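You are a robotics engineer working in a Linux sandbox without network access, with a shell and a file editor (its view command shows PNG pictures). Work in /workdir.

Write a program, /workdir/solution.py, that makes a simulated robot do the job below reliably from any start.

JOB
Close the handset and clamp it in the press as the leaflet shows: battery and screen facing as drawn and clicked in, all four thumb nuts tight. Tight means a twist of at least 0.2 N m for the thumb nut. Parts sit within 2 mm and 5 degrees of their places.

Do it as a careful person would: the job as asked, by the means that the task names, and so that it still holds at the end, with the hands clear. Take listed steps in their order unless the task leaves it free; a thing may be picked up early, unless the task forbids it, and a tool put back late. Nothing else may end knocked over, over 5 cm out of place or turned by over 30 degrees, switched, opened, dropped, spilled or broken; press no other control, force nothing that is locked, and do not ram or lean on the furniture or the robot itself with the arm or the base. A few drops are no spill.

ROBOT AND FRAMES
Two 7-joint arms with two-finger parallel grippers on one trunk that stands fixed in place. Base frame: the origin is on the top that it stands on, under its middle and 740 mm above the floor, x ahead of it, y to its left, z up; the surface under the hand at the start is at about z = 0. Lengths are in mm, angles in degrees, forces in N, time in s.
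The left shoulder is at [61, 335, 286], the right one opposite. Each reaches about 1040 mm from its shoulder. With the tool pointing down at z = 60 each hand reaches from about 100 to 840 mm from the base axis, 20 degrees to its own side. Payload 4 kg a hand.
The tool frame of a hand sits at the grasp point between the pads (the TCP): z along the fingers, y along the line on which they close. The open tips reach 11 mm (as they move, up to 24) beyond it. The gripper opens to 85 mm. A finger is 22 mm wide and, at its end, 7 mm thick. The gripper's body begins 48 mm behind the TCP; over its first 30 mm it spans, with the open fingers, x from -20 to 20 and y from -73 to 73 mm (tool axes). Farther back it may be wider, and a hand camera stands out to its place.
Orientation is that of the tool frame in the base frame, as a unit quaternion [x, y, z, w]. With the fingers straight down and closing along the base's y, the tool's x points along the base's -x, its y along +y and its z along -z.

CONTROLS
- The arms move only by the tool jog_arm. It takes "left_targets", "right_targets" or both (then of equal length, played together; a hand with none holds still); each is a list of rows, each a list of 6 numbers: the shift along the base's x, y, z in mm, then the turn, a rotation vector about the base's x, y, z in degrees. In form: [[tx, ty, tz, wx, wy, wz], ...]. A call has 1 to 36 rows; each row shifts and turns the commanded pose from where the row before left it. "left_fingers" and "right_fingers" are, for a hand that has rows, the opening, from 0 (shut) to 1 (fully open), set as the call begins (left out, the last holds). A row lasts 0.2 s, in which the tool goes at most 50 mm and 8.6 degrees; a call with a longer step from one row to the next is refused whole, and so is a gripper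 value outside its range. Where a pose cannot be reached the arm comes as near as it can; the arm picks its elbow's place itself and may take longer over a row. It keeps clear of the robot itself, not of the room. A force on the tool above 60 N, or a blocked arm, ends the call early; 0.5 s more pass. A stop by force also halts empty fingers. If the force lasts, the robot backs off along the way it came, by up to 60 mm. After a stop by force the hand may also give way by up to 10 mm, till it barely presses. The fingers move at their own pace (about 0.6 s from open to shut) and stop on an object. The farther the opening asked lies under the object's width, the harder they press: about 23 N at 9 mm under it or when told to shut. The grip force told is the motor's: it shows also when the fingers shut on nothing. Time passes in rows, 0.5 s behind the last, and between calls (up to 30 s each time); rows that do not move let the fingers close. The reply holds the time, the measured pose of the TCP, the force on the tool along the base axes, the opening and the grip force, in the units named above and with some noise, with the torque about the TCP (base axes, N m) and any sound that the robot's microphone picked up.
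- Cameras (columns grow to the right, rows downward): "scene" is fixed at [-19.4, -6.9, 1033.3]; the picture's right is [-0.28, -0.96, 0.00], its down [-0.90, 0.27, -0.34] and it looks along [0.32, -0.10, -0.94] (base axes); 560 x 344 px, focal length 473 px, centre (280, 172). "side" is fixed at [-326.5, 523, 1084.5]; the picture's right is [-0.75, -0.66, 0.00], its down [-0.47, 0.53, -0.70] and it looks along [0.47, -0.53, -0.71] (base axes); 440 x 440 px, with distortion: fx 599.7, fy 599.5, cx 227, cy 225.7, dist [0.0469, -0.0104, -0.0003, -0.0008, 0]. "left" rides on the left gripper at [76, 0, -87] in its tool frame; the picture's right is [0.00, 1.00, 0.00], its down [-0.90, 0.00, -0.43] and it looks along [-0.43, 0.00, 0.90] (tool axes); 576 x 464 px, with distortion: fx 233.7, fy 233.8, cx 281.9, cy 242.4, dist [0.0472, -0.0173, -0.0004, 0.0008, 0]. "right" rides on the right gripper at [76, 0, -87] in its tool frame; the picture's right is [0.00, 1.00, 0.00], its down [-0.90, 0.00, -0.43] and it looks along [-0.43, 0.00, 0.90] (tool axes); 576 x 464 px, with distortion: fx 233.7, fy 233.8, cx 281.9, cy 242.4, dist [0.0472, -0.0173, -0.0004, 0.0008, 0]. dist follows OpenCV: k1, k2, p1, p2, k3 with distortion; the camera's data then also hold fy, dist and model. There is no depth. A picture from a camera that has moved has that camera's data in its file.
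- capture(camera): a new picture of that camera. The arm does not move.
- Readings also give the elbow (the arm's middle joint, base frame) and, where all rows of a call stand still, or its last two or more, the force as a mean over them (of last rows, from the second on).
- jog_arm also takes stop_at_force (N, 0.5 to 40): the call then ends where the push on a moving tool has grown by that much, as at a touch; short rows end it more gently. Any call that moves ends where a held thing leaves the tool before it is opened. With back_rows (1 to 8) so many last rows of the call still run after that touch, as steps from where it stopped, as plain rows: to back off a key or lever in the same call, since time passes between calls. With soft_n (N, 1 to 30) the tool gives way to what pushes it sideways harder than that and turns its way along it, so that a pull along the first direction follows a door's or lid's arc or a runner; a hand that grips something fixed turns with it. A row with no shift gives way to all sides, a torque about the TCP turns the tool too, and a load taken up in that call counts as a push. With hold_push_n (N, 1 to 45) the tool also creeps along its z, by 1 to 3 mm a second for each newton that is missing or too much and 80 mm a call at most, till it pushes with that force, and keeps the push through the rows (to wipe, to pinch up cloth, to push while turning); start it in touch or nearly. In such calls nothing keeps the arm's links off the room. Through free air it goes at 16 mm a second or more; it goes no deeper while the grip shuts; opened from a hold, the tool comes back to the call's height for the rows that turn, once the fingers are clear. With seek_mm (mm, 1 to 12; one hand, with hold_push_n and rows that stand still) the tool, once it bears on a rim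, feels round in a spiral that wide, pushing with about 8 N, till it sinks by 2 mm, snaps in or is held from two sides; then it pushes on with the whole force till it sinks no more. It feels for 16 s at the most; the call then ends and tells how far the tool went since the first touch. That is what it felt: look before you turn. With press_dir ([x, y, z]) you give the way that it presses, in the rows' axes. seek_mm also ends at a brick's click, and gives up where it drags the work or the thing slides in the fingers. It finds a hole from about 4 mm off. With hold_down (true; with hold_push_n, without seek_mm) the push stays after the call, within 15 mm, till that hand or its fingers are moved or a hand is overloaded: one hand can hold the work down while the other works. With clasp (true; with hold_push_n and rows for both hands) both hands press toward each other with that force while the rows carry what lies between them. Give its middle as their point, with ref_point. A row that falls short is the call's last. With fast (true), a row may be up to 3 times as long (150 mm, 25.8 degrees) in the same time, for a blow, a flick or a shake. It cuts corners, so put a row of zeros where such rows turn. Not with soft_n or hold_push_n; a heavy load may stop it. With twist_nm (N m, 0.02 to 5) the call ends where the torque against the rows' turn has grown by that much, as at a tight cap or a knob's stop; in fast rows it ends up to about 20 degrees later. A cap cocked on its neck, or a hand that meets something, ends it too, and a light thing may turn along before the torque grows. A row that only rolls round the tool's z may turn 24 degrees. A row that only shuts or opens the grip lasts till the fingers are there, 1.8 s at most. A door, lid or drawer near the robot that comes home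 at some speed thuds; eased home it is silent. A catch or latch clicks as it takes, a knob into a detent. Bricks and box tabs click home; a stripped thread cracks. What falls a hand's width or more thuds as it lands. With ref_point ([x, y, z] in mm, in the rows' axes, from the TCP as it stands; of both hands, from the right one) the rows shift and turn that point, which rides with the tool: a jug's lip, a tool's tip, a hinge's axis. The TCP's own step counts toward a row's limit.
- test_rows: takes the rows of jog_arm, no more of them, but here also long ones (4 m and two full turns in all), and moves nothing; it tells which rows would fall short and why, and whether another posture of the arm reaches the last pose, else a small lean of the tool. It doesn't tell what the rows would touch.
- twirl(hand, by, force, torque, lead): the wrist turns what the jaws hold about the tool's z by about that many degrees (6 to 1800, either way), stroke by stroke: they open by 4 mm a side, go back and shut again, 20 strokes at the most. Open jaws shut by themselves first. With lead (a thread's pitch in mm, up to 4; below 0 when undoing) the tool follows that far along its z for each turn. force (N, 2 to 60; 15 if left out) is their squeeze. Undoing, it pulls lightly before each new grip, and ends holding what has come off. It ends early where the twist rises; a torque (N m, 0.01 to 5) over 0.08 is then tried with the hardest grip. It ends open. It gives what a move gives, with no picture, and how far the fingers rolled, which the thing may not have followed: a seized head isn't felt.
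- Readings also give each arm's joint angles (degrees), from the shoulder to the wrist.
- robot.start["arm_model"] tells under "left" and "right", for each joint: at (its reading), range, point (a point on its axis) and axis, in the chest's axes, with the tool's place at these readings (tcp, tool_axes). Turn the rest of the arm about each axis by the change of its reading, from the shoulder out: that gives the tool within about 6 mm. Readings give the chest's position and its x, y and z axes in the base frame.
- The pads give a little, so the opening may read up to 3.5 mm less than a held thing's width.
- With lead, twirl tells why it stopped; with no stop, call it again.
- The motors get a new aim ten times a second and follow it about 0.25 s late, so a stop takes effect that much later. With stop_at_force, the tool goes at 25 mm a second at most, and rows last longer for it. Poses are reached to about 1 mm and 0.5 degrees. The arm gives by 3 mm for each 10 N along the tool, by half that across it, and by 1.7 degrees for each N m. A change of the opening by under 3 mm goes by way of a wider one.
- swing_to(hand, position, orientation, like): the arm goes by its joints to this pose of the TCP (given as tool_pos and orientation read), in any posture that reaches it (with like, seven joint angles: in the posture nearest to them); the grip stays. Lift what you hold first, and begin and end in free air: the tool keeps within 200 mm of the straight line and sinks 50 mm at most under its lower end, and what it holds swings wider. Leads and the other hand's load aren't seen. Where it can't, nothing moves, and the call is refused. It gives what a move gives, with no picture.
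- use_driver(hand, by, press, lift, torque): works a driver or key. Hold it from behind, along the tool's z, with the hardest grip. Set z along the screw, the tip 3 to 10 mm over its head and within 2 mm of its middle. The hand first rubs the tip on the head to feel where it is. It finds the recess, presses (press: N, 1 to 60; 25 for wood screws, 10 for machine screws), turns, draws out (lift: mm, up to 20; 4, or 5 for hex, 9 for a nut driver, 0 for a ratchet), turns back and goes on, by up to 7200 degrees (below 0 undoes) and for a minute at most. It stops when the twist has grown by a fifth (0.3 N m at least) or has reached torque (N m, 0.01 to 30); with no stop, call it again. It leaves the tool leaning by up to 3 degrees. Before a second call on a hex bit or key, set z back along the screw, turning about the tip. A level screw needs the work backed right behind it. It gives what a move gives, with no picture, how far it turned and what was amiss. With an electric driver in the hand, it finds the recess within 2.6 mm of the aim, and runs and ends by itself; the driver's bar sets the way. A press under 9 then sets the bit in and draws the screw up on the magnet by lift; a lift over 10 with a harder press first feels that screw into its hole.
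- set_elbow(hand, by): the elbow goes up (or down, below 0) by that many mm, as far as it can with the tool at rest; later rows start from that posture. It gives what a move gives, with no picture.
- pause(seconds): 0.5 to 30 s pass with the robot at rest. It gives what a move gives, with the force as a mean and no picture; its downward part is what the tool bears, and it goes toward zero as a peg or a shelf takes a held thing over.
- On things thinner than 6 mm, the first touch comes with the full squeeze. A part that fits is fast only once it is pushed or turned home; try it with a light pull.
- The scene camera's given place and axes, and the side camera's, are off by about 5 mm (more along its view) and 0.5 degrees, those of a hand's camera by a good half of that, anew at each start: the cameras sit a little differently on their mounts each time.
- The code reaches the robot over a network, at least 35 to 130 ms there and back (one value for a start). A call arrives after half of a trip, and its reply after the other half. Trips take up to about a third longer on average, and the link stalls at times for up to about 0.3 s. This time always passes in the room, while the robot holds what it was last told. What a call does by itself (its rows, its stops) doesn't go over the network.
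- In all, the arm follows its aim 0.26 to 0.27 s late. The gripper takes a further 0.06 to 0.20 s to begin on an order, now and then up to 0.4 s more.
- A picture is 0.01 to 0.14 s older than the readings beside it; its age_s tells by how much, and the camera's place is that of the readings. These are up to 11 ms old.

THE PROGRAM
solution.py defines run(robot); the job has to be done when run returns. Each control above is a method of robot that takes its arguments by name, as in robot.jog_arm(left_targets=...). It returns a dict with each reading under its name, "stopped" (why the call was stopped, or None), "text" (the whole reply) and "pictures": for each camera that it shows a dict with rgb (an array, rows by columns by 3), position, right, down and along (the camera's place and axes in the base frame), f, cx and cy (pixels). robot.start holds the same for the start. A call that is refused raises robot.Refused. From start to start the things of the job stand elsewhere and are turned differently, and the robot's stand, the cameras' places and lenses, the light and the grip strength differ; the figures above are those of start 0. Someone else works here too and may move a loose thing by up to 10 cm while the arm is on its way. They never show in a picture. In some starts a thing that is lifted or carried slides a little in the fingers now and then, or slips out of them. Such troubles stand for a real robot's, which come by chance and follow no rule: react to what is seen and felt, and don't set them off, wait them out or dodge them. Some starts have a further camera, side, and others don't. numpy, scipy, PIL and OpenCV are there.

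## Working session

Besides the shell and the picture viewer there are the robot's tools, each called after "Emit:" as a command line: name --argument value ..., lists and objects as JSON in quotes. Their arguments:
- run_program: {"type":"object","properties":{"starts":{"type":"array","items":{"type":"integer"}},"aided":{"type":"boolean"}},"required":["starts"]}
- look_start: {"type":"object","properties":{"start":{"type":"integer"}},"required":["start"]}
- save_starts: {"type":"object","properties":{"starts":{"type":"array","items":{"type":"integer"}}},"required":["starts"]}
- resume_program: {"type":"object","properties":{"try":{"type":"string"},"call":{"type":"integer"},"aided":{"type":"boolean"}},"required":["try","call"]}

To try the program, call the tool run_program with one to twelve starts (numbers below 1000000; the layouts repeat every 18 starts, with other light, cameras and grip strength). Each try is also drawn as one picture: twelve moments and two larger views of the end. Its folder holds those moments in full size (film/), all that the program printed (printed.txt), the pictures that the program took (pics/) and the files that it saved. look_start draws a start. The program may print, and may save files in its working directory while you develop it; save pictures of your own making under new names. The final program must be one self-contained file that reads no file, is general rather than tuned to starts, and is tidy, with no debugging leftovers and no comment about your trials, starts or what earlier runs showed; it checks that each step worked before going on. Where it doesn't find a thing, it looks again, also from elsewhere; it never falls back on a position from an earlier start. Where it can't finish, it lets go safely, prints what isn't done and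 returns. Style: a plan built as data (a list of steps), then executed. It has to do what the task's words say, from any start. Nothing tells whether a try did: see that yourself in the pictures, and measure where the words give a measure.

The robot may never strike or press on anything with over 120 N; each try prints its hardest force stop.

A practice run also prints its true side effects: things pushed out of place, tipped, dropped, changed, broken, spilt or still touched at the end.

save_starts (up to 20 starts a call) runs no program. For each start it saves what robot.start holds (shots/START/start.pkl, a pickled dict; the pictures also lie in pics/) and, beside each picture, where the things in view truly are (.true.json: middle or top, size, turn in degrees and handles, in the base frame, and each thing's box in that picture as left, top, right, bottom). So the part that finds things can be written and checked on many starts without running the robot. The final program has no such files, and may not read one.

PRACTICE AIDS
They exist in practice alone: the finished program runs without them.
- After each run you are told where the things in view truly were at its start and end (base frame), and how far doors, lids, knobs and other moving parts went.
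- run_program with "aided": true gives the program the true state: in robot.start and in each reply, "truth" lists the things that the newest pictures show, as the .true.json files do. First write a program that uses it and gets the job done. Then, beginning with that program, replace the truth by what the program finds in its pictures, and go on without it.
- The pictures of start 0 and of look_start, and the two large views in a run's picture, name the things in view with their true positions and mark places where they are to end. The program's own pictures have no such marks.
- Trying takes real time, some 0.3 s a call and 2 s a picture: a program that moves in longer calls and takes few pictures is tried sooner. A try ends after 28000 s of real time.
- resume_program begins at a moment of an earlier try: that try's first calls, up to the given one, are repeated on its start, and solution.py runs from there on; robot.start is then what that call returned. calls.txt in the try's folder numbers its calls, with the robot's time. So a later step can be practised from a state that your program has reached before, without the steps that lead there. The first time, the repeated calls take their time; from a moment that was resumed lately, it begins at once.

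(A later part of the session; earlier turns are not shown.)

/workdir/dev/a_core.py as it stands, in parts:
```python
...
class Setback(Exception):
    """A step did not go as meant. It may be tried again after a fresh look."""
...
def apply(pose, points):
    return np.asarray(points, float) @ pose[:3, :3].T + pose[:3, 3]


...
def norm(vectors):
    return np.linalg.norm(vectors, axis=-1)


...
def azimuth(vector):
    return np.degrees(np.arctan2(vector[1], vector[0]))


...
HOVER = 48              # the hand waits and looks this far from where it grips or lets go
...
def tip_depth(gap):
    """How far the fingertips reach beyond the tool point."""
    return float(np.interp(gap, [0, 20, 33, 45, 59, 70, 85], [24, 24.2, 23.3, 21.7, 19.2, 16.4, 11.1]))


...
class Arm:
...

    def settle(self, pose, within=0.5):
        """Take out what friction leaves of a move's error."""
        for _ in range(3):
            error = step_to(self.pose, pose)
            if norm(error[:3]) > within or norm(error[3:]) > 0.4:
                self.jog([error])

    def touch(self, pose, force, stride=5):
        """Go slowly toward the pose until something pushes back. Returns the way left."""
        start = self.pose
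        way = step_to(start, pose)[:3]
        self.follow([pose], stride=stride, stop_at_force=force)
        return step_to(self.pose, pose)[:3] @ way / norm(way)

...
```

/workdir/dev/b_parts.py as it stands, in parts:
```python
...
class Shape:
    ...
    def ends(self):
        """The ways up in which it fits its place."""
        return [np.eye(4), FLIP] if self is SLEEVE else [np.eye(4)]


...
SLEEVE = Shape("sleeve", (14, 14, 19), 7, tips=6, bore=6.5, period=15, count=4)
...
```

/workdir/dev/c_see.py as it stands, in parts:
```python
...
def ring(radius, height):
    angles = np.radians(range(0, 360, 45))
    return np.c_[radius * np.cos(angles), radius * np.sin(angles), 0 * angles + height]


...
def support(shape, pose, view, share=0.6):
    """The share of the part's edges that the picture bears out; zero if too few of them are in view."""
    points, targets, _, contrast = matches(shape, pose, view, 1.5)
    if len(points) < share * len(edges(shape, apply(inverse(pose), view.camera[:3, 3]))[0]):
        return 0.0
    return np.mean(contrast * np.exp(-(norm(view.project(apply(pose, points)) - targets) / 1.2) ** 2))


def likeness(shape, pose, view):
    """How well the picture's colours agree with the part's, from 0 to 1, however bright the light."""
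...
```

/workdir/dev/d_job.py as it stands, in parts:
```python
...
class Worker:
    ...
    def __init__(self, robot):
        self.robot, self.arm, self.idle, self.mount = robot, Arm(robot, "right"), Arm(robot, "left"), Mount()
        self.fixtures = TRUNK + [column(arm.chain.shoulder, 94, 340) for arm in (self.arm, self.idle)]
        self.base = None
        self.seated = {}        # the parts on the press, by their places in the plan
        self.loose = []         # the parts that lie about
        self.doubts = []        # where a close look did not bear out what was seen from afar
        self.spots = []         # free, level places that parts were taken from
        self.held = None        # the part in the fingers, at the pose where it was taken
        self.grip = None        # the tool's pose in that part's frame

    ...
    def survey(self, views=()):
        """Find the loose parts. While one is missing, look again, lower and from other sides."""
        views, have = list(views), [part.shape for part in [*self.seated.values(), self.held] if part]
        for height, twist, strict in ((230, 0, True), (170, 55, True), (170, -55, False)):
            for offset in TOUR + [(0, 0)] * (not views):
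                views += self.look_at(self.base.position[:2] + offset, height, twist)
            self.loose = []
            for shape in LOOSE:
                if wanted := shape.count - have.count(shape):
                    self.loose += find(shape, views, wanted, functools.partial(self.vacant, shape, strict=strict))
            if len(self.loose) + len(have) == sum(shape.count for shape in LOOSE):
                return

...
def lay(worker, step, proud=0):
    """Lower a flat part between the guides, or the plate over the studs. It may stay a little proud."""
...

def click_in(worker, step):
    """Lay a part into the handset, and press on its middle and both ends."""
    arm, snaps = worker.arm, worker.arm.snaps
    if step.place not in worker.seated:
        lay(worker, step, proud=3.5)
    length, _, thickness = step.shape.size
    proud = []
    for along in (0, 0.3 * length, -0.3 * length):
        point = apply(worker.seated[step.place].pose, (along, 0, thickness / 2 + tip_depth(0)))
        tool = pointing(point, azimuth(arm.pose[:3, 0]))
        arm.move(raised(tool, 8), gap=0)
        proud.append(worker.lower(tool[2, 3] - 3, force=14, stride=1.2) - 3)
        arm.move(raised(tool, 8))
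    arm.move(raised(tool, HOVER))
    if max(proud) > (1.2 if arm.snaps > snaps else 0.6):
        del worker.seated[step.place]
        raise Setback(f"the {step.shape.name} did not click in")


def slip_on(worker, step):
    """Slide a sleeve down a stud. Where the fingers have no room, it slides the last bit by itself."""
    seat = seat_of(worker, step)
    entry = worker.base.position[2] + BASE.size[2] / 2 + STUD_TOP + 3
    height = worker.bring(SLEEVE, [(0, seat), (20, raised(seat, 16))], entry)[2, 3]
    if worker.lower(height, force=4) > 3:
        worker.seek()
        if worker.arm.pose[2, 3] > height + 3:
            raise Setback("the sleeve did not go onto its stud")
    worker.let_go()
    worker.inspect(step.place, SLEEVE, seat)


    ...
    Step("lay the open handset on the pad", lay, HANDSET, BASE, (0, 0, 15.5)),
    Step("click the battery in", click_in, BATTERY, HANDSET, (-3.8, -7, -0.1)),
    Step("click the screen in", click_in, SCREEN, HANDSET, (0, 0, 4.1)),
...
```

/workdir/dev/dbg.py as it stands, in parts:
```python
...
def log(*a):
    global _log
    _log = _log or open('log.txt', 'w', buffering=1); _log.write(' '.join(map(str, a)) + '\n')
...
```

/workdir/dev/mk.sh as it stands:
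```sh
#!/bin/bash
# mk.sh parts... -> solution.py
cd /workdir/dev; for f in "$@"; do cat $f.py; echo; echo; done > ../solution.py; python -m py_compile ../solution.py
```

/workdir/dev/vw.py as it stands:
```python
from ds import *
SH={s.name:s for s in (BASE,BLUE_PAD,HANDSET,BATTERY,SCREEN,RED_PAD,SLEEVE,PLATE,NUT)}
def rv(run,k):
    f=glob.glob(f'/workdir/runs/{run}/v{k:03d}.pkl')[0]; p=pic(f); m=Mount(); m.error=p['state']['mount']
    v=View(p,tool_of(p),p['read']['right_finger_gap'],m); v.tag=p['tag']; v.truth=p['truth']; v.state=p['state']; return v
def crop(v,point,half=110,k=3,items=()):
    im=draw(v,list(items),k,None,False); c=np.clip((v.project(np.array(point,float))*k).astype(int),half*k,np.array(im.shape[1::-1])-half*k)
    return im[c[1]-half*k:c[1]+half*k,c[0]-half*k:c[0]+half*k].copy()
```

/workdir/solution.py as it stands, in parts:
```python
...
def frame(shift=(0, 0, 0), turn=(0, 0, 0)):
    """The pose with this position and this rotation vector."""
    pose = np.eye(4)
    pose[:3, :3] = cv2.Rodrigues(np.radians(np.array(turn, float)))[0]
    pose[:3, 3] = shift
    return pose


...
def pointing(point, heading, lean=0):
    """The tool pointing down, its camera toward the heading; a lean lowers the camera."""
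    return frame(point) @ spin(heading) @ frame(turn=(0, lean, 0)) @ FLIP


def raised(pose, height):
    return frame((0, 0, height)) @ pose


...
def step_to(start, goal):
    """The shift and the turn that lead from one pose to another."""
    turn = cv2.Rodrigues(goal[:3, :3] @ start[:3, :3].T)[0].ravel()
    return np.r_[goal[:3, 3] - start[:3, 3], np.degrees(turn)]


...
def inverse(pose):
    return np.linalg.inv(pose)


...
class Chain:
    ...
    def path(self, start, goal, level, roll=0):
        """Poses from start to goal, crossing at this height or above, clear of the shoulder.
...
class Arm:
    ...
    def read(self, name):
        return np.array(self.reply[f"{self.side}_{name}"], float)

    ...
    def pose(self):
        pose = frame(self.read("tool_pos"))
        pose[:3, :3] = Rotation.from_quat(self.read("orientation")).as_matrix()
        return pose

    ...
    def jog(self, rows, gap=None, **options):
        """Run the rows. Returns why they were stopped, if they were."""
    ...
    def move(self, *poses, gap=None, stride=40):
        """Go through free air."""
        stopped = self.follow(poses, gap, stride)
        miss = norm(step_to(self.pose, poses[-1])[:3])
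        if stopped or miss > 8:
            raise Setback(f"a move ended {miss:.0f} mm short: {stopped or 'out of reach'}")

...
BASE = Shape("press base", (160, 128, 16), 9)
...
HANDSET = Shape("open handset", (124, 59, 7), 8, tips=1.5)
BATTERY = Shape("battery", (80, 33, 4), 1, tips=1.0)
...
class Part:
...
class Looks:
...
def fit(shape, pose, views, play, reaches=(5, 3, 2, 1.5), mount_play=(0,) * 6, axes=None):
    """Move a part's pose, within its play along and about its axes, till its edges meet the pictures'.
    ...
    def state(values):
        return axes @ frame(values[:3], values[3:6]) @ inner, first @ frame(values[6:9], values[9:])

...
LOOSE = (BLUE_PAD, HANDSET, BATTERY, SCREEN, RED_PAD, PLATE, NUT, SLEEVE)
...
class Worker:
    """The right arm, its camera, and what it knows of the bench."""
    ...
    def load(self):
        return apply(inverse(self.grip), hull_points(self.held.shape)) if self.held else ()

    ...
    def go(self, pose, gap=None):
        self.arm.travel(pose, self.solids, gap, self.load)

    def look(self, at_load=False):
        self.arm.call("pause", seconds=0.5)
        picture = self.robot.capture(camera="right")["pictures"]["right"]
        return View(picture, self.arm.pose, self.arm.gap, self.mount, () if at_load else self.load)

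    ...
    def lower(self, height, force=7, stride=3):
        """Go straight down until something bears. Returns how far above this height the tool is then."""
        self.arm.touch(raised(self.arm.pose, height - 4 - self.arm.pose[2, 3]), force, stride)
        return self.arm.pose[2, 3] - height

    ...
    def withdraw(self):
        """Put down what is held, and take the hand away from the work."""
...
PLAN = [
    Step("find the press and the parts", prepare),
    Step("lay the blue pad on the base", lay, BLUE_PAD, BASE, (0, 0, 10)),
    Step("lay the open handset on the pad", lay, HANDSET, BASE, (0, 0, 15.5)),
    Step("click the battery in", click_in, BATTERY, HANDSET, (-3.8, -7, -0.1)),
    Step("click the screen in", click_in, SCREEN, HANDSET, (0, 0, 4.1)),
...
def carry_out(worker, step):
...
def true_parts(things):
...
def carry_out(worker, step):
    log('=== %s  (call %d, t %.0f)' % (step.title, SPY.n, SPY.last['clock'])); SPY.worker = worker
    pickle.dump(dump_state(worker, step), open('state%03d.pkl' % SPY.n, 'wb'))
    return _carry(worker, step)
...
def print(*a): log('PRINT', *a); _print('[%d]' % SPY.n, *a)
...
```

View /workdir/dev/a.png

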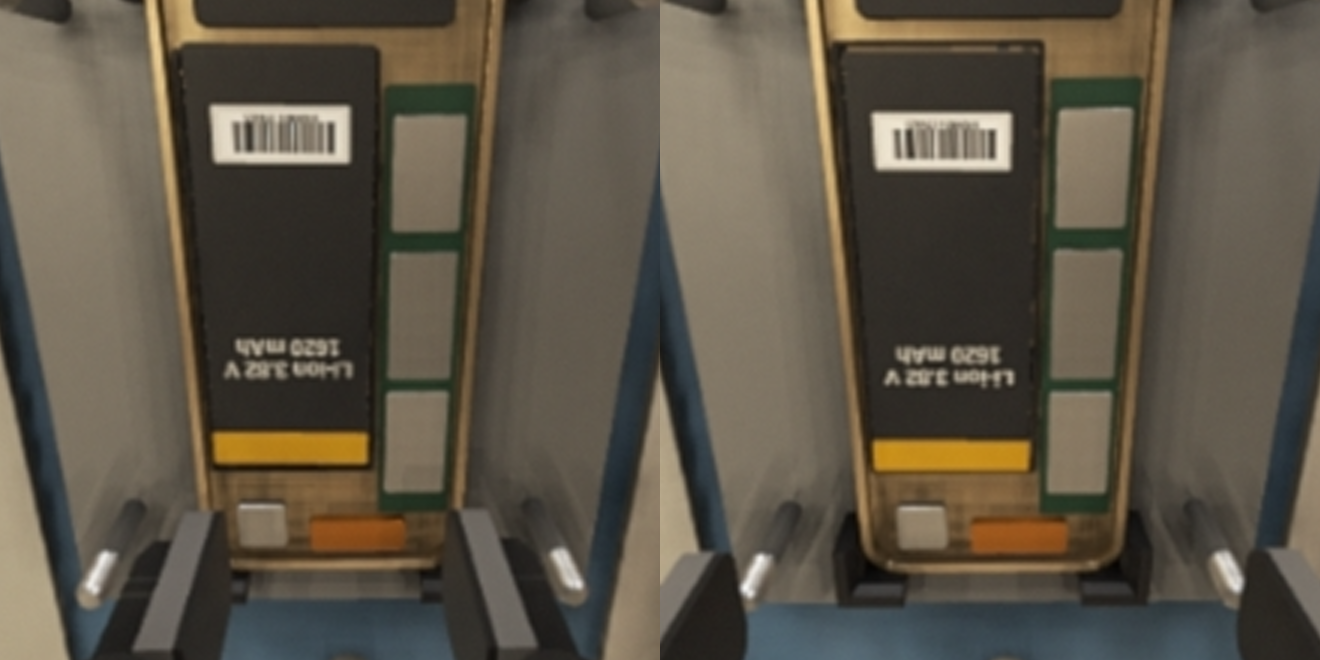

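```bash
cd /workdir/dev; cat > mkres.py <<'E'
"""mkres.py RUN STATEFILE [experiment.py]: solution.py that goes on from a saved state"""
import sys,pickle,base64,subprocess
sys.path.insert(0,'/workdir/dev')
run,sf=sys.argv[1:3]
st=pickle.load(open(f'/workdir/runs/{run}/start.pkl','rb')); state=pickle.load(open(f'/workdir/runs/{run}/{sf}.pkl','rb')); state=state.get('state',state)
subprocess.run('./mk.sh a_core b_parts c_see d_job dbg truth spy',shell=True,cwd='/workdir/dev')
blob=base64.b64encode(pickle.dumps((st['arm_model'],state))).decode()
open('/workdir/solution.py','a').write(f'''
import base64
MODEL, STATE = pickle.loads(base64.b64decode("{blob}"))
SH = {{s.name: s for s in (BASE,) + LOOSE}}
def experiment(w):
    for step in PLAN[STATE['step']:{sys.argv[4] if len(sys.argv)>4 else ''}]:
        if not carry_out(w, step): break
    w.withdraw()
def _run(robot):
    robot.start['arm_model'] = MODEL
    w = Worker(robot); robot.worker = w; P = lambda p: p and Part(SH[p[0]], p[1])
    w.base, w.seated, w.loose = P(STATE['base']), {{k: P(p) for k, p in STATE['seated'].items()}}, [P(p) for p in STATE['loose']]
    w.spots, w.held, w.grip, w.mount.error = STATE['spots'], P(STATE['held']), STATE['grip'], STATE['mount']
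    experiment(w)
'''+(open(sys.argv[3]).read() if len(sys.argv)>3 and sys.argv[3]!='-' else ''))
E
cat > x1.py <<'E'
def experiment(w):
    arm = w.arm
    def where(tag):
        w.go(pointing((335, -108, 75), 0), 85); v = w.look(); T = true_parts(SPY.truth)
        h = fit(HANDSET, frame((345, -105, 23.5)), [v], (3, 3, 0, 0, 0, 3))
        b = fit(BATTERY, frame((341, -112.5, 24.5)), [v], (3, 3, 0, 0, 0, 3))
        print(tag, h[:3, 3], step_to(np.eye(4), inverse(h) @ b), [(t['centre'], t['tilt'], t['foot_top_z']) for t in SPY.truth if 'batt' in t['name']], arm.snaps)
    where('start')
    for f in (8, 14, 20, 27):
        tool = pointing((341, -112, 49.4), 0); arm.move(raised(tool, 8), gap=0)
        print(f, w.lower(49.4 - 10, f, 1.5) - 10, arm.snaps); arm.move(raised(tool, 8))
        if arm.snaps: break
    where('pushed')
    if not arm.snaps:
        arm.move(raised(tool, 8), gap=0); w.lower(49.4, 3)
        arm.jog([[0,0,0,0,0,0]]*5, hold_push_n=12); print('hold', arm.pose[:3,3], arm.snaps)
        arm.jog([[0,0.7,0,0,0,0]]*4, hold_push_n=12); print('hold', arm.pose[:3,3], arm.snaps); arm.move(raised(tool, 8))
        where('nudged')
E
python mkres.py 015_start2 v024 x1.py
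```

```text
(no output)
```

Emit:
resume_program --try "015_start2" --call 129 --aided true

```text
start 2: the program ran to its end; ended at 208 s after 9 calls; force stops 0; side effects: none; picture: runs/016_start2/film.png
truly, at the start (base frame, mm): press base middle [345.0, -105.0, 25.0], turned -90.0 degrees; blue silicone pad middle [280.0, 15.0, 16.0], turned -90.0 degrees; red silicone pad middle [427.0, 105.0, 17.0], turned -90.0 degrees; open handset middle [427.0, 15.0, 17.0], turned -90.0 degrees; press plate middle [423.0, -290.0, 22.0], turned -90.0 degrees; stop sleeve middle [465.0, -101.0, 10.0], turned -85.0 degrees; stop sleeve middle [345.0, -384.0, 15.0], turned -23.0 degrees; stop sleeve middle [188.0, -134.0, 10.0], turned 162.0 degrees; stop sleeve middle [231.0, -89.0, 10.0], turned 86.0 degrees; long battery middle [353.0, 180.0, 16.0], turned -90.0 degrees; new screen middle [280.0, 105.0, 16.0], turned -90.0 degrees; thumb nut middle [152.0, -236.0, 8.0], turned 83.0 degrees; thumb nut middle [117.0, -103.0, 8.0], turned -161.0 degrees; thumb nut middle [185.0, -82.0, 8.0], turned 17.0 degrees; thumb nut middle [240.0, -293.0, 13.0], turned -108.0 degrees; leaflet middle [614.0, -105.0, 133.0], turned -90.0 degrees
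truly, at the end (base frame, mm): press base middle [345.0, -105.0, 25.0], turned -90.0 degrees; blue silicone pad middle [345.0, -105.0, 18.0], turned -90.0 degrees; red silicone pad middle [427.0, 105.0, 17.0], turned -90.0 degrees; open handset middle [345.0, -104.0, 23.0], turned -90.0 degrees; press plate middle [423.0, -290.0, 22.0], turned -90.0 degrees; stop sleeve middle [465.0, -101.0, 10.0], turned -85.0 degrees; stop sleeve middle [345.0, -384.0, 15.0], turned -23.0 degrees; stop sleeve middle [188.0, -134.0, 10.0], turned 162.0 degrees; stop sleeve middle [231.0, -89.0, 10.0], turned 86.0 degrees; long battery middle [341.0, -113.0, 24.0], turned -90.0 degrees; new screen middle [280.0, 105.0, 16.0], turned -90.0 degrees; thumb nut middle [152.0, -236.0, 8.0], turned 83.0 degrees; thumb nut middle [117.0, -103.0, 8.0], turned -161.0 degrees; thumb nut middle [185.0, -82.0, 8.0], turned 17.0 degrees; thumb nut middle [240.0, -293.0, 13.0], turned -108.0 degrees; parts board middle [353.0, 87.0, 7.0], turned -90.0 degrees
[3] start [ 345.  -104.8   23.5] [-4.2 -7.3  1.   0.   0.   0.2] [([341.0, -113.0, 25.0], 0, [23.0, 27.0])] 0
[5] 8 0.0 1
[9] pushed [ 344.9 -104.8   23.5] [-3.6 -7.3  1.   0.   0.  -0.1] [([341.0, -113.0, 24.0], 0, [22.0, 26.0])] 1
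```

```bash
cd /workdir; cut -c1-330 runs/016_start2/log.txt | sed -E 's/ J\[[^]]*\] E\[[^]]*\]//'; grep -n "#12[147] " runs/015_start2/log.txt | sed -E 's/ J\[[^]]*\] E\[[^]]*\]//'; sed -n 115,130p runs/015_start2/calls.txt
```

```text
  #1 jog_a targ=1 fing=85 t199/1 [335.9, -109.5, 75.1] h0.3 tilt0.5 gap85.2 F[0 0 1] Tz0.02 
  #2 pause seco=0.5 t200/2 [335.9, -109.5, 75.2] h0.2 tilt0.5 gap85.2 F[ 0  1 -1] Tz-0.01 
  #3 capture v000 
PRINT start [ 345.  -104.8   23.5] [-4.2 -7.3  1.   0.   0.   0.2] [([341.0, -113.0, 25.0], 0, [23.0, 27.0])] 0
  #4 jog_a targ=1 fing=0 t201/3 [340.0, -112.2, 57.1] h-0.2 tilt0.2 gap0.1 F[0 0 0] Tz0.00 
  #5 jog_a targ=15 stop=8 t203/5 [339.0, -111.4, 49.4] h-0.2 tilt0.2 gap0.1 F[-1 -1  0] Tz0.03 heard: snap | stopped in row 9 (right hand): the force on the tool changed by as much as was asked; the commanded pose now l
@ lower short 10.0 cpu 0.0
PRINT 8 0.0 1
  #6 jog_a targ=1 t205/6 [340.4, -111.4, 58.1] h0.3 tilt0.2 gap0.1 F[0 0 1] Tz0.00 
  #7 jog_a targ=1 fing=85 t207/8 [336.4, -106.5, 73.4] h-0.2 tilt0.3 gap85.3 F[ 1  0 -1] Tz0.00 
  #8 pause seco=0.5 t208/9 [336.4, -106.4, 73.6] h-0.1 tilt0.3 gap85.3 F[0 0 0] Tz-0.01 
  #9 capture v001 
PRINT pushed [ 344.9 -104.8   23.5] [-3.6 -7.3  1.   0.   0.  -0.1] [([341.0, -113.0, 24.0], 0, [22.0, 26.0])] 1
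164:  #121 jog_a targ=13 stop=14 t186/156 [339.2, -112.5, 50.4] h-0.6 tilt0.2 gap0.1 F[1 0 3] Tz-0.02 stopped in row 13 (right hand): the force on the tool changed by as much as was asked; the commanded pose now 
168:  #124 jog_a targ=14 stop=14 t191/159 [363.9, -113.3, 50.4] h-0.6 tilt0.2 gap0.1 F[-1 -1  2] Tz-0.01 stopped in row 14 (right hand): the force on the tool changed by as much as was asked; the commanded pose now 
172:  #127 jog_a targ=12 stop=14 t196/162 [315.5, -113.2, 50.3] h-0.7 tilt0.3 gap0.1 F[-1 -1  3] Tz0.01 stopped in row 12 (right hand): the force on the tool changed by as much as was asked; the commanded pose now 
115 178.3 s jog_arm
116 179.6 s jog_arm
117 180.6 s jog_arm
118 181.7 s pause
119 181.7 s capture
120 182.7 s jog_arm
121 185.9 s jog_arm
122 186.6 s jog_arm
123 187.4 s jog_arm
124 190.8 s jog_arm
125 191.5 s jog_arm
126 192.5 s jog_arm
127 195.6 s jog_arm
128 196.3 s jog_arm
129 197.3 s jog_arm
130 198.3 s jog_arm
```

```bash
cd /workdir/dev; cat > x1.py <<'E'
def experiment(w):
    arm = w.arm
    tool = pointing((341, -112, 49.4), 0); arm.move(raised(tool, 8), gap=0)
    w.lower(49.4, 2, 1)
    for f in (3, 5, 7, 9, 11, 13, 15, 17, 19, 22, 25):
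        arm.jog([[0,0,0,0,0,0]]*5, hold_push_n=f); print('hold', f, arm.pose[:3,3], arm.read('contact_force'), arm.snaps)
        if arm.snaps: break
    arm.move(raised(tool, 8))
E
python mkres.py 015_start2 v024 x1.py
```

```text
(no output)
```

Emit:
resume_program --try "015_start2" --call 129

```text
start 2: the program ran to its end; ended at 203 s after 4 calls; force stops 0; side effects: none; picture: runs/017_start2/film.png
truly, at the start (base frame, mm): press base middle [345.0, -105.0, 25.0], turned -90.0 degrees; blue silicone pad middle [280.0, 15.0, 16.0], turned -90.0 degrees; red silicone pad middle [427.0, 105.0, 17.0], turned -90.0 degrees; open handset middle [427.0, 15.0, 17.0], turned -90.0 degrees; press plate middle [423.0, -290.0, 22.0], turned -90.0 degrees; stop sleeve middle [465.0, -101.0, 10.0], turned -85.0 degrees; stop sleeve middle [345.0, -384.0, 15.0], turned -23.0 degrees; stop sleeve middle [188.0, -134.0, 10.0], turned 162.0 degrees; stop sleeve middle [231.0, -89.0, 10.0], turned 86.0 degrees; long battery middle [353.0, 180.0, 16.0], turned -90.0 degrees; new screen middle [280.0, 105.0, 16.0], turned -90.0 degrees; thumb nut middle [152.0, -236.0, 8.0], turned 83.0 degrees; thumb nut middle [117.0, -103.0, 8.0], turned -161.0 degrees; thumb nut middle [185.0, -82.0, 8.0], turned 17.0 degrees; thumb nut middle [240.0, -293.0, 13.0], turned -108.0 degrees; leaflet middle [614.0, -105.0, 133.0], turned -90.0 degrees
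truly, at the end (base frame, mm): press base middle [345.0, -105.0, 25.0], turned -90.0 degrees; blue silicone pad middle [345.0, -105.0, 18.0], turned -90.0 degrees; red silicone pad middle [427.0, 105.0, 17.0], turned -90.0 degrees; open handset middle [345.0, -104.0, 23.0], turned -90.0 degrees; press plate middle [423.0, -290.0, 22.0], turned -90.0 degrees; stop sleeve middle [465.0, -101.0, 10.0], turned -85.0 degrees; stop sleeve middle [345.0, -384.0, 15.0], turned -23.0 degrees; stop sleeve middle [188.0, -134.0, 10.0], turned 162.0 degrees; stop sleeve middle [231.0, -89.0, 10.0], turned 86.0 degrees; long battery middle [341.0, -113.0, 24.0], turned -90.0 degrees; new screen middle [280.0, 105.0, 16.0], turned -90.0 degrees; thumb nut middle [152.0, -236.0, 8.0], turned 83.0 degrees; thumb nut middle [117.0, -103.0, 8.0], turned -161.0 degrees; thumb nut middle [185.0, -82.0, 8.0], turned 17.0 degrees; thumb nut middle [240.0, -293.0, 13.0], turned -108.0 degrees; parts board middle [353.0, -295.0, 3.0], turned -90.0 degrees
[3] hold 3 [ 340.2 -112.7   49.5] [-1.  -0.1  2.9] 1
```

```bash
cd /workdir/dev; cat > x1.py <<'E'
def experiment(w):
    arm = w.arm
    for x in (364, 316, 354, 326, 339.2):
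        tool = pointing((x, -113, 49.4), -0.6); arm.move(raised(tool, 8), gap=0)
        print(x, w.lower(49.4 - 3, 14, 1.2) - 3, arm.snaps, arm.reply['stopped'][:20]); arm.move(raised(tool, 8))
        if arm.snaps: break
E
python mkres.py 015_start2 v024 x1.py
```

```text
(no output)
```

Emit:
resume_program --try "015_start2" --call 129

```text
start 2: the program ran to its end; ended at 202 s after 3 calls; force stops 0; side effects: none; picture: runs/018_start2/film.png
truly, at the start (base frame, mm): press base middle [345.0, -105.0, 25.0], turned -90.0 degrees; blue silicone pad middle [280.0, 15.0, 16.0], turned -90.0 degrees; red silicone pad middle [427.0, 105.0, 17.0], turned -90.0 degrees; open handset middle [427.0, 15.0, 17.0], turned -90.0 degrees; press plate middle [423.0, -290.0, 22.0], turned -90.0 degrees; stop sleeve middle [465.0, -101.0, 10.0], turned -85.0 degrees; stop sleeve middle [345.0, -384.0, 15.0], turned -23.0 degrees; stop sleeve middle [188.0, -134.0, 10.0], turned 162.0 degrees; stop sleeve middle [231.0, -89.0, 10.0], turned 86.0 degrees; long battery middle [353.0, 180.0, 16.0], turned -90.0 degrees; new screen middle [280.0, 105.0, 16.0], turned -90.0 degrees; thumb nut middle [152.0, -236.0, 8.0], turned 83.0 degrees; thumb nut middle [117.0, -103.0, 8.0], turned -161.0 degrees; thumb nut middle [185.0, -82.0, 8.0], turned 17.0 degrees; thumb nut middle [240.0, -293.0, 13.0], turned -108.0 degrees; leaflet middle [614.0, -105.0, 133.0], turned -90.0 degrees
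truly, at the end (base frame, mm): press base middle [345.0, -105.0, 25.0], turned -90.0 degrees; blue silicone pad middle [345.0, -105.0, 18.0], turned -90.0 degrees; red silicone pad middle [427.0, 105.0, 17.0], turned -90.0 degrees; open handset middle [345.0, -104.0, 23.0], turned -90.0 degrees; press plate middle [423.0, -290.0, 22.0], turned -90.0 degrees; stop sleeve middle [465.0, -101.0, 10.0], turned -85.0 degrees; stop sleeve middle [345.0, -384.0, 15.0], turned -23.0 degrees; stop sleeve middle [188.0, -134.0, 10.0], turned 162.0 degrees; stop sleeve middle [231.0, -89.0, 10.0], turned 86.0 degrees; long battery middle [341.0, -113.0, 24.0], turned -90.0 degrees; new screen middle [280.0, 105.0, 16.0], turned -90.0 degrees; thumb nut middle [152.0, -236.0, 8.0], turned 83.0 degrees; thumb nut middle [117.0, -103.0, 8.0], turned -161.0 degrees; thumb nut middle [185.0, -82.0, 8.0], turned 17.0 degrees; thumb nut middle [240.0, -293.0, 13.0], turned -108.0 degrees; parts board middle [353.0, -295.0, 3.0], turned -90.0 degrees
[2] 364 -0.10000000000000142 1 stopped in row 13 (r
```

```bash
cd /workdir/dev; cat > x1.py <<'E'
def experiment(w):
    arm = w.arm
    def where(tag):
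        v = w.look()
        h = fit(HANDSET, frame((345, -105, 23.5)), [v], (3, 3, 0, 0, 0, 3))
        b = fit(BATTERY, frame((341, -112.5, 24.5)), [v], (3, 3, 0, 0, 0, 3))
        print(tag, h[:3, 3], step_to(np.eye(4), inverse(h) @ b), [(t['centre'], t['tilt'], t['foot_top_z']) for t in SPY.truth if 'batt' in t['name']], arm.snaps)
    where('start')
    for x in (364, 316, 354, 326, 339.2):
        tool = pointing((x, -113, 49.4), -0.6); arm.move(raised(tool, 8), gap=0)
        print(x, w.lower(49.4 - 3, 14, 1.2) - 3, arm.snaps, arm.reply['stopped'][:20]); arm.move(raised(tool, 8)); where('')
        if arm.snaps: break
E
python mkres.py 015_start2 v024 x1.py
```

```text
(no output)
```

Emit:
resume_program --try "015_start2" --call 122 --aided true

```text
start 2: the program ran to its end; ended at 200 s after 12 calls; force stops 0; side effects: none; picture: runs/019_start2/film.png
truly, at the start (base frame, mm): press base middle [345.0, -105.0, 25.0], turned -90.0 degrees; blue silicone pad middle [280.0, 15.0, 16.0], turned -90.0 degrees; red silicone pad middle [427.0, 105.0, 17.0], turned -90.0 degrees; open handset middle [427.0, 15.0, 17.0], turned -90.0 degrees; press plate middle [423.0, -290.0, 22.0], turned -90.0 degrees; stop sleeve middle [465.0, -101.0, 10.0], turned -85.0 degrees; stop sleeve middle [345.0, -384.0, 15.0], turned -23.0 degrees; stop sleeve middle [188.0, -134.0, 10.0], turned 162.0 degrees; stop sleeve middle [231.0, -89.0, 10.0], turned 86.0 degrees; long battery middle [353.0, 180.0, 16.0], turned -90.0 degrees; new screen middle [280.0, 105.0, 16.0], turned -90.0 degrees; thumb nut middle [152.0, -236.0, 8.0], turned 83.0 degrees; thumb nut middle [117.0, -103.0, 8.0], turned -161.0 degrees; thumb nut middle [185.0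, -82.0, 8.0], turned 17.0 degrees; thumb nut middle [240.0, -293.0, 13.0], turned -108.0 degrees; leaflet middle [614.0, -105.0, 133.0], turned -90.0 degrees
truly, at the end (base frame, mm): press base middle [345.0, -105.0, 25.0], turned -90.0 degrees; blue silicone pad middle [345.0, -105.0, 18.0], turned -90.0 degrees; red silicone pad middle [427.0, 105.0, 17.0], turned -90.0 degrees; open handset middle [345.0, -104.0, 23.0], turned -90.0 degrees; press plate middle [423.0, -290.0, 22.0], turned -90.0 degrees; stop sleeve middle [465.0, -101.0, 10.0], turned -85.0 degrees; stop sleeve middle [345.0, -384.0, 15.0], turned -23.0 degrees; stop sleeve middle [188.0, -134.0, 10.0], turned 162.0 degrees; stop sleeve middle [231.0, -89.0, 10.0], turned 86.0 degrees; long battery middle [341.0, -113.0, 24.0], turned -90.0 degrees; new screen middle [280.0, 105.0, 16.0], turned -90.0 degrees; thumb nut middle [152.0, -236.0, 8.0], turned 83.0 degrees; thumb nut middle [117.0, -103.0, 8.0], turned -161.0 degrees; thumb nut middle [185.0, -82.0, 8.0], turned 17.0 degrees; thumb nut middle [240.0, -293.0, 13.0], turned -108.0 degrees; parts board middle [353.0, -295.0, 3.0], turned -90.0 degrees
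[2] start [ 344.6 -105.3   23.5] [-2.4 -7.9  1.   0.   0.  -0. ] [([341.0, -111.0, 25.0], 2, [23.0, 28.0])] 0
[4] 364 0.8999999999999986 0 stopped in row 13 (r
[7]  [ 345.  -105.    23.5] [-4.  -7.5  1.   0.   0.  -0.2] [([341.0, -113.0, 25.0], 0, [23.0, 27.0])] 0
[9] 316 -0.10000000000000142 1 stopped in row 12 (r
[12]  [ 345.1 -104.8   23.5] [-4.  -5.7  1.   0.   0.  -2.3] [([341.0, -113.0, 24.0], 0, [22.0, 26.0])] 1
```

```bash
cd /workdir/dev; python - <<'E'
def sub(f,a,b,n=1):
    s=open(f).read(); assert s.count(a)>=1,(f,a); open(f,'w').write(s.replace(a,b) if n==0 else s.replace(a,b,n))
f='a_core.py'
s=open(f).read(); i=s.index('    def settle('); j=s.index('    def touch(')
open(f,'w').write(s[:i]+'''    def settle(self, pose):
        """Take out what friction leaves of a move's error."""
        for _ in range(6):
            error = step_to(self.pose, pose)
            if norm(error[:2]) > 0.55 or abs(error[2]) > 0.7 or norm(error[3:]) > 0.5:
                self.jog([error])

'''+s[j:])
f='d_job.py'
sub(f,'''        for height, twist, strict in ((230, 0, True), (170, 55, True), (170, -55, False)):
''','''        self.loose = []
        for height, twist, strict in ((230, 0, True), (170, 55, True), (170, -55, False)):
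''')
sub(f,'''            self.loose = []
            for shape in LOOSE:
                if wanted := shape.count - have.count(shape):
''','''            for shape in LOOSE:
                others, wanted = [part for part in self.loose if part.shape is not shape], shape.count - have.count(shape)
                if len(self.loose) - len(others) < wanted:
                    self.loose = others
''')
sub(f,'(-3.8, -7, -0.1)','(-3.8, -7.8, -0.1)')
s=open(f).read(); i=s.index('def click_in('); j=s.index('def slip_on(')
open(f,'w').write(s[:i]+'''def click_in(worker, step):
    """Lay a part into the handset, rub it round till it clicks, and press on both its ends."""
    arm, snaps = worker.arm, worker.arm.snaps
    if step.place not in worker.seated:
        lay(worker, step, proud=3.5)
    length, _, thickness = step.shape.size
    proud = []
    for along in (0, 0.3 * length, -0.3 * length):
        point = apply(worker.seated[step.place].pose, (along, 0, thickness / 2 + tip_depth(0)))
        tool = pointing(point, azimuth(arm.pose[:3, 0]))
        arm.move(raised(tool, 9), gap=0)
        worker.lower(tool[2, 3] - 3, force=10, stride=1.5)
        for radius in (1.5, 2.5, 3.5):
            if arm.snaps == snaps and arm.pose[2, 3] > tool[2, 3] + 0.4:
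                circle = np.r_[[[0, 0, 0]], ring(radius, 0), [[radius, 0, 0], [0, 0, 0]]]
                arm.jog(np.pad(np.diff(circle, axis=0), ((0, 0), (0, 3))), hold_push_n=6)
        proud.append(arm.pose[2, 3] - tool[2, 3])
        arm.move(raised(arm.pose, 9))
    arm.move(raised(tool, HOVER))
    if proud[-1] > (1.2 if arm.snaps > snaps else 0.4):
        raise Setback(f"the {step.shape.name} did not click in")


'''+s[j:])
E
cat > x1.py <<'E'
def experiment(w):
    w.seated[PLAN[3].place] = Part(BATTERY, frame((339.5, -113.3, 23.4)))
    for step in PLAN[3:]:
        if not carry_out(w, step): break
    w.withdraw()
E
python mkres.py 015_start2 v024 x1.py
```

```text
(no output)
```

Emit:
resume_program --try "015_start2" --call 122 --aided true

```text
start 2: the program ran to its end; ended at 487 s after 201 calls; force stops 0; side effects: none; picture: runs/020_start2/film.png
truly, at the start (base frame, mm): press base middle [345.0, -105.0, 25.0], turned -90.0 degrees; blue silicone pad middle [280.0, 15.0, 16.0], turned -90.0 degrees; red silicone pad middle [427.0, 105.0, 17.0], turned -90.0 degrees; open handset middle [427.0, 15.0, 17.0], turned -90.0 degrees; press plate middle [423.0, -290.0, 22.0], turned -90.0 degrees; stop sleeve middle [465.0, -101.0, 10.0], turned -85.0 degrees; stop sleeve middle [345.0, -384.0, 15.0], turned -23.0 degrees; stop sleeve middle [188.0, -134.0, 10.0], turned 162.0 degrees; stop sleeve middle [231.0, -89.0, 10.0], turned 86.0 degrees; long battery middle [353.0, 180.0, 16.0], turned -90.0 degrees; new screen middle [280.0, 105.0, 16.0], turned -90.0 degrees; thumb nut middle [152.0, -236.0, 8.0], turned 83.0 degrees; thumb nut middle [117.0, -103.0, 8.0], turned -161.0 degrees; thumb nut middle [185.0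, -82.0, 8.0], turned 17.0 degrees; thumb nut middle [240.0, -293.0, 13.0], turned -108.0 degrees; leaflet middle [614.0, -105.0, 133.0], turned -90.0 degrees
truly, at the end (base frame, mm): press base middle [345.0, -105.0, 25.0], turned -90.0 degrees; blue silicone pad middle [345.0, -105.0, 18.0], turned -90.0 degrees; red silicone pad middle [345.0, -105.0, 32.0], turned -90.0 degrees; open handset middle [345.0, -105.0, 23.0], turned -90.0 degrees; press plate middle [423.0, -290.0, 22.0], turned -90.0 degrees; stop sleeve middle [397.0, -57.0, 26.0], turned -9.0 degrees; stop sleeve middle [294.0, -152.0, 26.0], turned 91.0 degrees; stop sleeve middle [188.0, -134.0, 10.0], turned 162.0 degrees; stop sleeve middle [465.0, -100.0, 10.0], turned 69.0 degrees; long battery middle [341.0, -113.0, 24.0], turned -90.0 degrees; new screen middle [345.0, -105.0, 28.0], turned -90.0 degrees; thumb nut middle [152.0, -236.0, 8.0], turned 83.0 degrees; thumb nut middle [117.0, -103.0, 8.0], turned -161.0 degrees; thumb nut middle [185.0, -82.0, 8.0], turned 17.0 degrees; thumb nut middle [240.0, -293.0, 13.0], turned -108.0 degrees; grey cloth tray middle [350.0, -640.0, 15.0], turned -90.0 degrees
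[116] put sleeve 2 on its stud: the sleeve is not seen in its place
[161] put sleeve 2 on its stud: the sleeve did not go onto its stud
[169] put sleeve 2 on its stud: the sleeve did not go onto its stud
[177] put sleeve 2 on its stud: the sleeve did not go onto its stud
[185] put sleeve 2 on its stud: the sleeve did not go onto its stud
[194] put sleeve 2 on its stud: the sleeve did not go onto its stud
```

```bash
cd /workdir; cat > dev/lg.sh <<'E'
#!/bin/bash
# lg.sh run from to : compact log
awk -v a="#$2 " -v b="#$3 " 'index($0,a){f=1} index($0,b){exit} f' /workdir/runs/$1/log.txt | sed -E 's/ J\[[^]]*\] E\[[^]]*\]//; s/stopped in row ([0-9]+) \(right hand\): the force on the tool changed.*/STOP\1/; s/the right tool went since the first touch/went/; s/ cpu [0-9.]+$//; s/jog_a targ=/j/; s/ Tz-?[0-9.]+//' | grep -v "pause\|^@ pick\|^@ bring" | cut -c1-${4:-170}
E
chmod +x dev/lg.sh; dev/lg.sh 020_start2 1 118 | grep -v "capture" | grep -v "^  #[0-9]* j1 t"
```

```text
  #1 j1 fing=0 t187/1 [339.8, -113.2, 59.0] h-0.6 tilt0.2 gap0.3 F[-1  0  0] 
  #2 j12 stop=10 t190/4 [339.7, -113.2, 50.5] h-0.6 tilt0.2 gap0.3 F[ 0 -1  2] STOP12
@ lower short 4.1
  #3 j10 hold=6 t193/9 [340.0, -114.5, 49.2] h-0.7 tilt0.1 gap0.3 F[ 0 -2  5] heard: snap
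  #5 j1 fing=0 t194/11 [362.9, -113.2, 57.4] h-0.6 tilt0.5 gap0.3 F[1 1 0] 
  #6 j10 stop=10 t197/14 [362.5, -113.7, 49.8] h-0.7 tilt0.3 gap0.3 F[-1  0  1] STOP10
@ lower short 3.4
  #8 j2 fing=0 t199/17 [315.5, -111.7, 59.6] h-0.7 tilt0.5 gap0.3 F[0 0 0] 
  #9 j12 stop=10 t202/20 [314.9, -112.7, 49.3] h-0.7 tilt0.4 gap0.3 F[ 0 -1  2] STOP11
@ lower short 2.9
=== click the screen in  (call 11, t 203)
  #12 j6 fing=71 t205/25 [279.9, 104.9, 79.8] h0.2 tilt0.5 gap71.6 F[0 1 0] 
@ confirm screen at [279.4 104.6  16. ] slope 0.0 err [-0.6 -0.4  0. ] yaw 0.1 ttilt 0
  #16 j5 stop=6 t209/29 [279.8, 103.3, 34.6] h0.0 tilt0.2 gap71.2 F[1 0 0] 
  #19 j1 fing=50 t212/33 [279.3, 104.2, 33.6] h0.3 tilt0.3 gap58.4 F[0 1 1] 
  #20 j2 t213/34 [280.6, 104.3, 82.3] h-0.2 tilt0.0 gap58.4 F[-1  0 -1] 
  #21 j6 t215/37 [343.9, -104.9, 100.4] h0.2 tilt0.2 gap58.4 F[0 0 0] 
@ gauge screen change [ 0.5  0.3 -0.7 -0.2 -0.2  0.1] at [ 344.2 -105.5   82. ] slope 0.3 err [-0.8 -0.5  0. ] yaw 0.2 ttilt 0
  #24 j2 t217/41 [343.7, -105.5, 57.0] h-0.3 tilt0.4 gap58.4 F[ 0 -1  0] 
  #28 j5 stop=7 t221/46 [344.1, -105.0, 45.6] h-0.3 tilt0.3 gap58.4 F[1 0 1] heard: snap | STOP5
@ lower short 0.5
  #29 j1 fing=67 t222/48 [343.0, -105.0, 45.7] h-0.2 tilt0.3 gap67.0 F[ 0 -1 -2] 
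  #30 j2 t223/49 [343.6, -104.9, 94.8] h-0.2 tilt0.4 gap67.0 F[0 0 0] 
@   measure score 0.70 err [ 0.1  0.7  0.   0.   0.  -0. ]
@ inspect screen off [ 0.1  0.7  0.   0.   0.  -0. ] at [ 344.4 -104.8   27.6] slope 0.0 err [-0.6  0.2 -0.4] yaw -0.2 ttilt 0
  #33 j1 fing=0 t225/52 [342.9, -104.6, 62.5] h-0.3 tilt0.0 gap0.0 F[-1 -1 -1] 
  #34 j11 stop=10 t228/55 [344.7, -105.1, 53.5] h-0.3 tilt0.1 gap0.0 F[0 0 2] STOP11
@ lower short 2.9
  #36 j1 fing=0 t230/57 [382.7, -105.0, 62.9] h-0.2 tilt0.1 gap0.0 F[0 0 0] 
  #37 j11 stop=10 t232/62 [382.2, -105.0, 53.4] h-0.2 tilt0.0 gap0.0 F[ 0 -1  2] STOP11
@ lower short 2.8
  #39 j2 fing=0 t234/64 [307.4, -103.8, 61.8] h-0.3 tilt0.4 gap0.0 F[0 0 1] 
  #40 j11 stop=10 t237/68 [307.3, -105.1, 53.5] h-0.2 tilt0.1 gap0.0 F[-1 -1  1] STOP11
@ lower short 2.9
=== lay the red pad on the screen  (call 42, t 238)
  #43 j7 fing=71 t240/72 [424.7, 104.2, 82.4] h0.0 tilt0.8 gap71.4 F[0 0 0] 
@ confirm red pad at [426.2 104.9  16.5] slope 0.0 err [-0.8 -0.1  0. ] yaw 0.1 ttilt 0
  #47 j5 stop=6 t244/76 [426.6, 104.1, 33.7] h-0.0 tilt0.2 gap71.4 F[ 0 -1  0] 
  #49 j1 fing=50 t246/79 [426.1, 105.1, 34.3] h0.0 tilt0.3 gap58.8 F[0 0 0] 
  #50 j2 t247/81 [426.0, 105.2, 82.4] h0.0 tilt0.1 gap58.8 F[ 0  0 -1] 
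  #51 j6 t249/83 [345.7, -106.3, 105.2] h0.5 tilt0.3 gap58.8 F[0 0 0] 
@ gauge red pad change [ 0.2  0.3 -0.1 -0.1  0.1 -0.1] at [ 346.  -105.9   86.8] slope 0.5 err [-1.   0.1  0.3] yaw 0.5 ttilt 1
  #54 j2 t251/87 [343.8, -103.8, 55.1] h-0.1 tilt0.5 gap58.8 F[0 0 0] 
  #59 j4 stop=7 t256/93 [344.9, -104.7, 50.8] h0.0 tilt0.1 gap58.8 F[ 1  0 -1] STOP4
@ lower short 1.2
  #60 j1 fing=67 t257/95 [344.9, -104.6, 50.8] h-0.1 tilt0.1 gap67.1 F[-1 -1  0] 
  #61 j2 t258/96 [344.5, -104.7, 99.5] h0.0 tilt0.0 gap67.1 F[-1  0  0] 
@   measure score 0.63 err [ 0.2 -0.   0.   0.   0.  -0.2]
@ inspect red pad off [ 0.2 -0.   0.   0.   0.  -0.2] at [ 344.9 -105.    32. ] slope 0.0 err [-1.1  0.  -0.5] yaw -0.1 ttilt 0
=== put sleeve 1 on its stud  (call 63, t 259)
  #64 j4 fing=32 t261/100 [464.6, -101.4, 78.4] h30.1 tilt0.0 gap32.2 F[0 0 0] 
@ confirm sleeve at [ 463.8 -101.6    9.5] slope 0.0 err [-1.2 -0.6  0. ] yaw 0.0 ttilt 0
  #68 j5 stop=6 t265/104 [464.7, -100.5, 31.0] h30.0 tilt0.0 gap32.2 F[0 0 0] 
  #74 j1 fing=5 t270/108 [464.3, -101.6, 30.5] h30.0 tilt0.1 gap13.0 F[0 0 0] 
  #75 j2 t271/110 [463.7, -100.6, 79.8] h30.1 tilt0.2 gap13.0 F[0 0 0] 
  #76 j10 t274/114 [397.1, -59.4, 91.7] h105.2 tilt0.4 gap13.0 F[0 0 0] 
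@ gauge sleeve change [ 0.1 -0.  -0.  -0.   0.1  0. ] at [397.2 -59.2  71.2] slope 0.2 err [ 0.2 -0.2  0.7] yaw 0.0 ttilt 1
  #80 j14 stop=4 t279/121 [396.9, -56.9, 53.8] h105.1 tilt0.2 gap13.0 F[-1 -1  0] STOP12
@ lower short 7.7
  #81 j3 hold=5 seek=4 pres=[0, 0, -1] t288/137 [397.6, -57.8, 46.2] h105.4 tilt0.7 gap13.0 F[1 0 0] went: [0.4, -1.4, 0.1] | stopped in row 3 (right hand): it sank and b
  #82 j1 fing=22 t289/139 [397.6, -57.8, 46.1] h105.4 tilt0.7 gap22.6 F[ 0  0 -1] 
  #83 j2 t290/139 [397.4, -58.2, 95.3] h105.4 tilt0.7 gap22.6 F[1 0 0] 
@   measure score 0.11 err [ 0.6 -0.7  0.   0.   0.   0. ]
  #86 j2 fing=85 t292/142 [396.7, -56.7, 90.5] h89.9 tilt0.2 gap85.1 F[1 0 1] 
@   measure score 0.25 err [ 0.4 -0.7  0.   0.   0.   0. ]
@ inspect sleeve off [ 0.4 -0.7  0.   0.   0.   0. ] at [397.  -57.5  25.5] slope 0.0 err [ 0.  -0.5  0. ] yaw 0.0 ttilt 0
=== put sleeve 2 on its stud  (call 88, t 293)
  #89 j16 fing=32 t298/147 [344.4, -383.5, 83.0] h-14.9 tilt0.3 gap31.8 F[ 0 -1  0] 
@ confirm sleeve at [ 344.3 -384.    14.5] slope 0.0 err [-0.7 -0.   0. ] yaw 0.0 ttilt 0
  #93 j5 stop=6 t302/149 [345.5, -383.8, 35.3] h-14.7 tilt0.2 gap31.8 F[ 1  0 -1] 
  #98 j1 fing=5 t306/152 [344.8, -384.0, 35.4] h-15.2 tilt0.4 gap13.4 F[0 0 0] 
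  #99 j2 t307/153 [343.1, -383.6, 83.0] h-15.2 tilt0.3 gap13.4 F[0 1 0] 
  #100 j16 t311/158 [294.4, -154.0, 95.3] h105.5 tilt0.2 gap13.4 F[0 0 0] 
@ gauge sleeve change [-0.4 -0.  -0.  -0.   0.1  0. ] at [ 294.7 -154.7   74.5] slope 0.3 err [ 0.7 -0.7 -0. ] yaw 0.0 ttilt 1
  #106 j14 stop=4 t318/166 [292.6, -153.2, 45.7] h105.4 tilt0.2 gap13.4 F[0 0 0] STOP14
@ lower short -0.4
  #107 j1 fing=22 t319/167 [292.6, -153.2, 45.6] h105.4 tilt0.2 gap21.3 F[ 0  0 -1] 
  #108 j2 t320/167 [292.0, -153.1, 94.5] h105.4 tilt0.3 gap21.3 F[1 0 1] 
@   measure score 0.09 err [-0.9  0.1  0.   0.   0.   0. ]
  #111 j2 fing=85 t322/170 [293.4, -152.9, 92.0] h90.2 tilt0.1 gap85.2 F[0 0 0] 
@   measure score 0.12 err [-0.9  0.2  0.   0.   0.   0. ]
  #114 j14 fing=85 t327/174 [293.0, -153.2, 89.2] h-15.3 tilt0.3 gap85.2 F[0 0 0] 
@   measure score 0.12 err [-0.9  0.2  0.   0.   0.   0. ]
SETBACK in inspect the sleeve is not seen in its place
PRINT put sleeve 2 on its stud: the sleeve is not seen in its place
  #117 j1 fing=85 t329/176 [292.6, -153.2, 89.1] h-15.2 tilt0.2 gap85.2 F[1 0 0] 
```

```bash
cd /workdir/dev; grep "capture" ../runs/020_start2/log.txt | sed -n 7,16p | tr '\n' ';'; python - <<'E'
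from vw import *
out=[]
for k,p in ((8,(397,-57)),(9,(397,-57)),(10,(397,-57)),(13,(293,-153)),(14,(293,-153)),(15,(293,-153))):
    v=rv('020_start2',k); pose=frame((*p,25.5)); 
    if k==7: pose=v.tool@inverse(v.state['grip'])
    print(k,v.tag,support(SLEEVE,pose,v),likeness(SLEEVE,pose,v))
    out.append(crop(v,(*p,35),50,4))
cv2.imwrite('a.png',np.vstack([np.hstack(out[:3]),np.hstack(out[3:])]))
E
```

```text
  #66 capture v006 confirm sleeve;  #78 capture v007 gauge sleeve;  #85 capture v008 inspect sleeve;  #88 capture v009 inspect sleeve;  #91 capture v010 confirm sleeve;  #102 capture v011 gauge sleeve;  #110 capture v012 inspect sleeve;  #113 capture v013 inspect sleeve;  #116 capture v014 inspect sleeve;  #121 capture v015 survey ;8 inspect sleeve 0.6866285035451886 0.2109539211764449
9 inspect sleeve 0.6888852307523242 0.3976193532631757
10 confirm sleeve 0.0 0.0
13 inspect sleeve 0.47258194730386804 0.3455297338237851
14 inspect sleeve 0.3860752882256825 0.19569809199939212
15 survey  0.4961133505320285 0.3011336985899243
```

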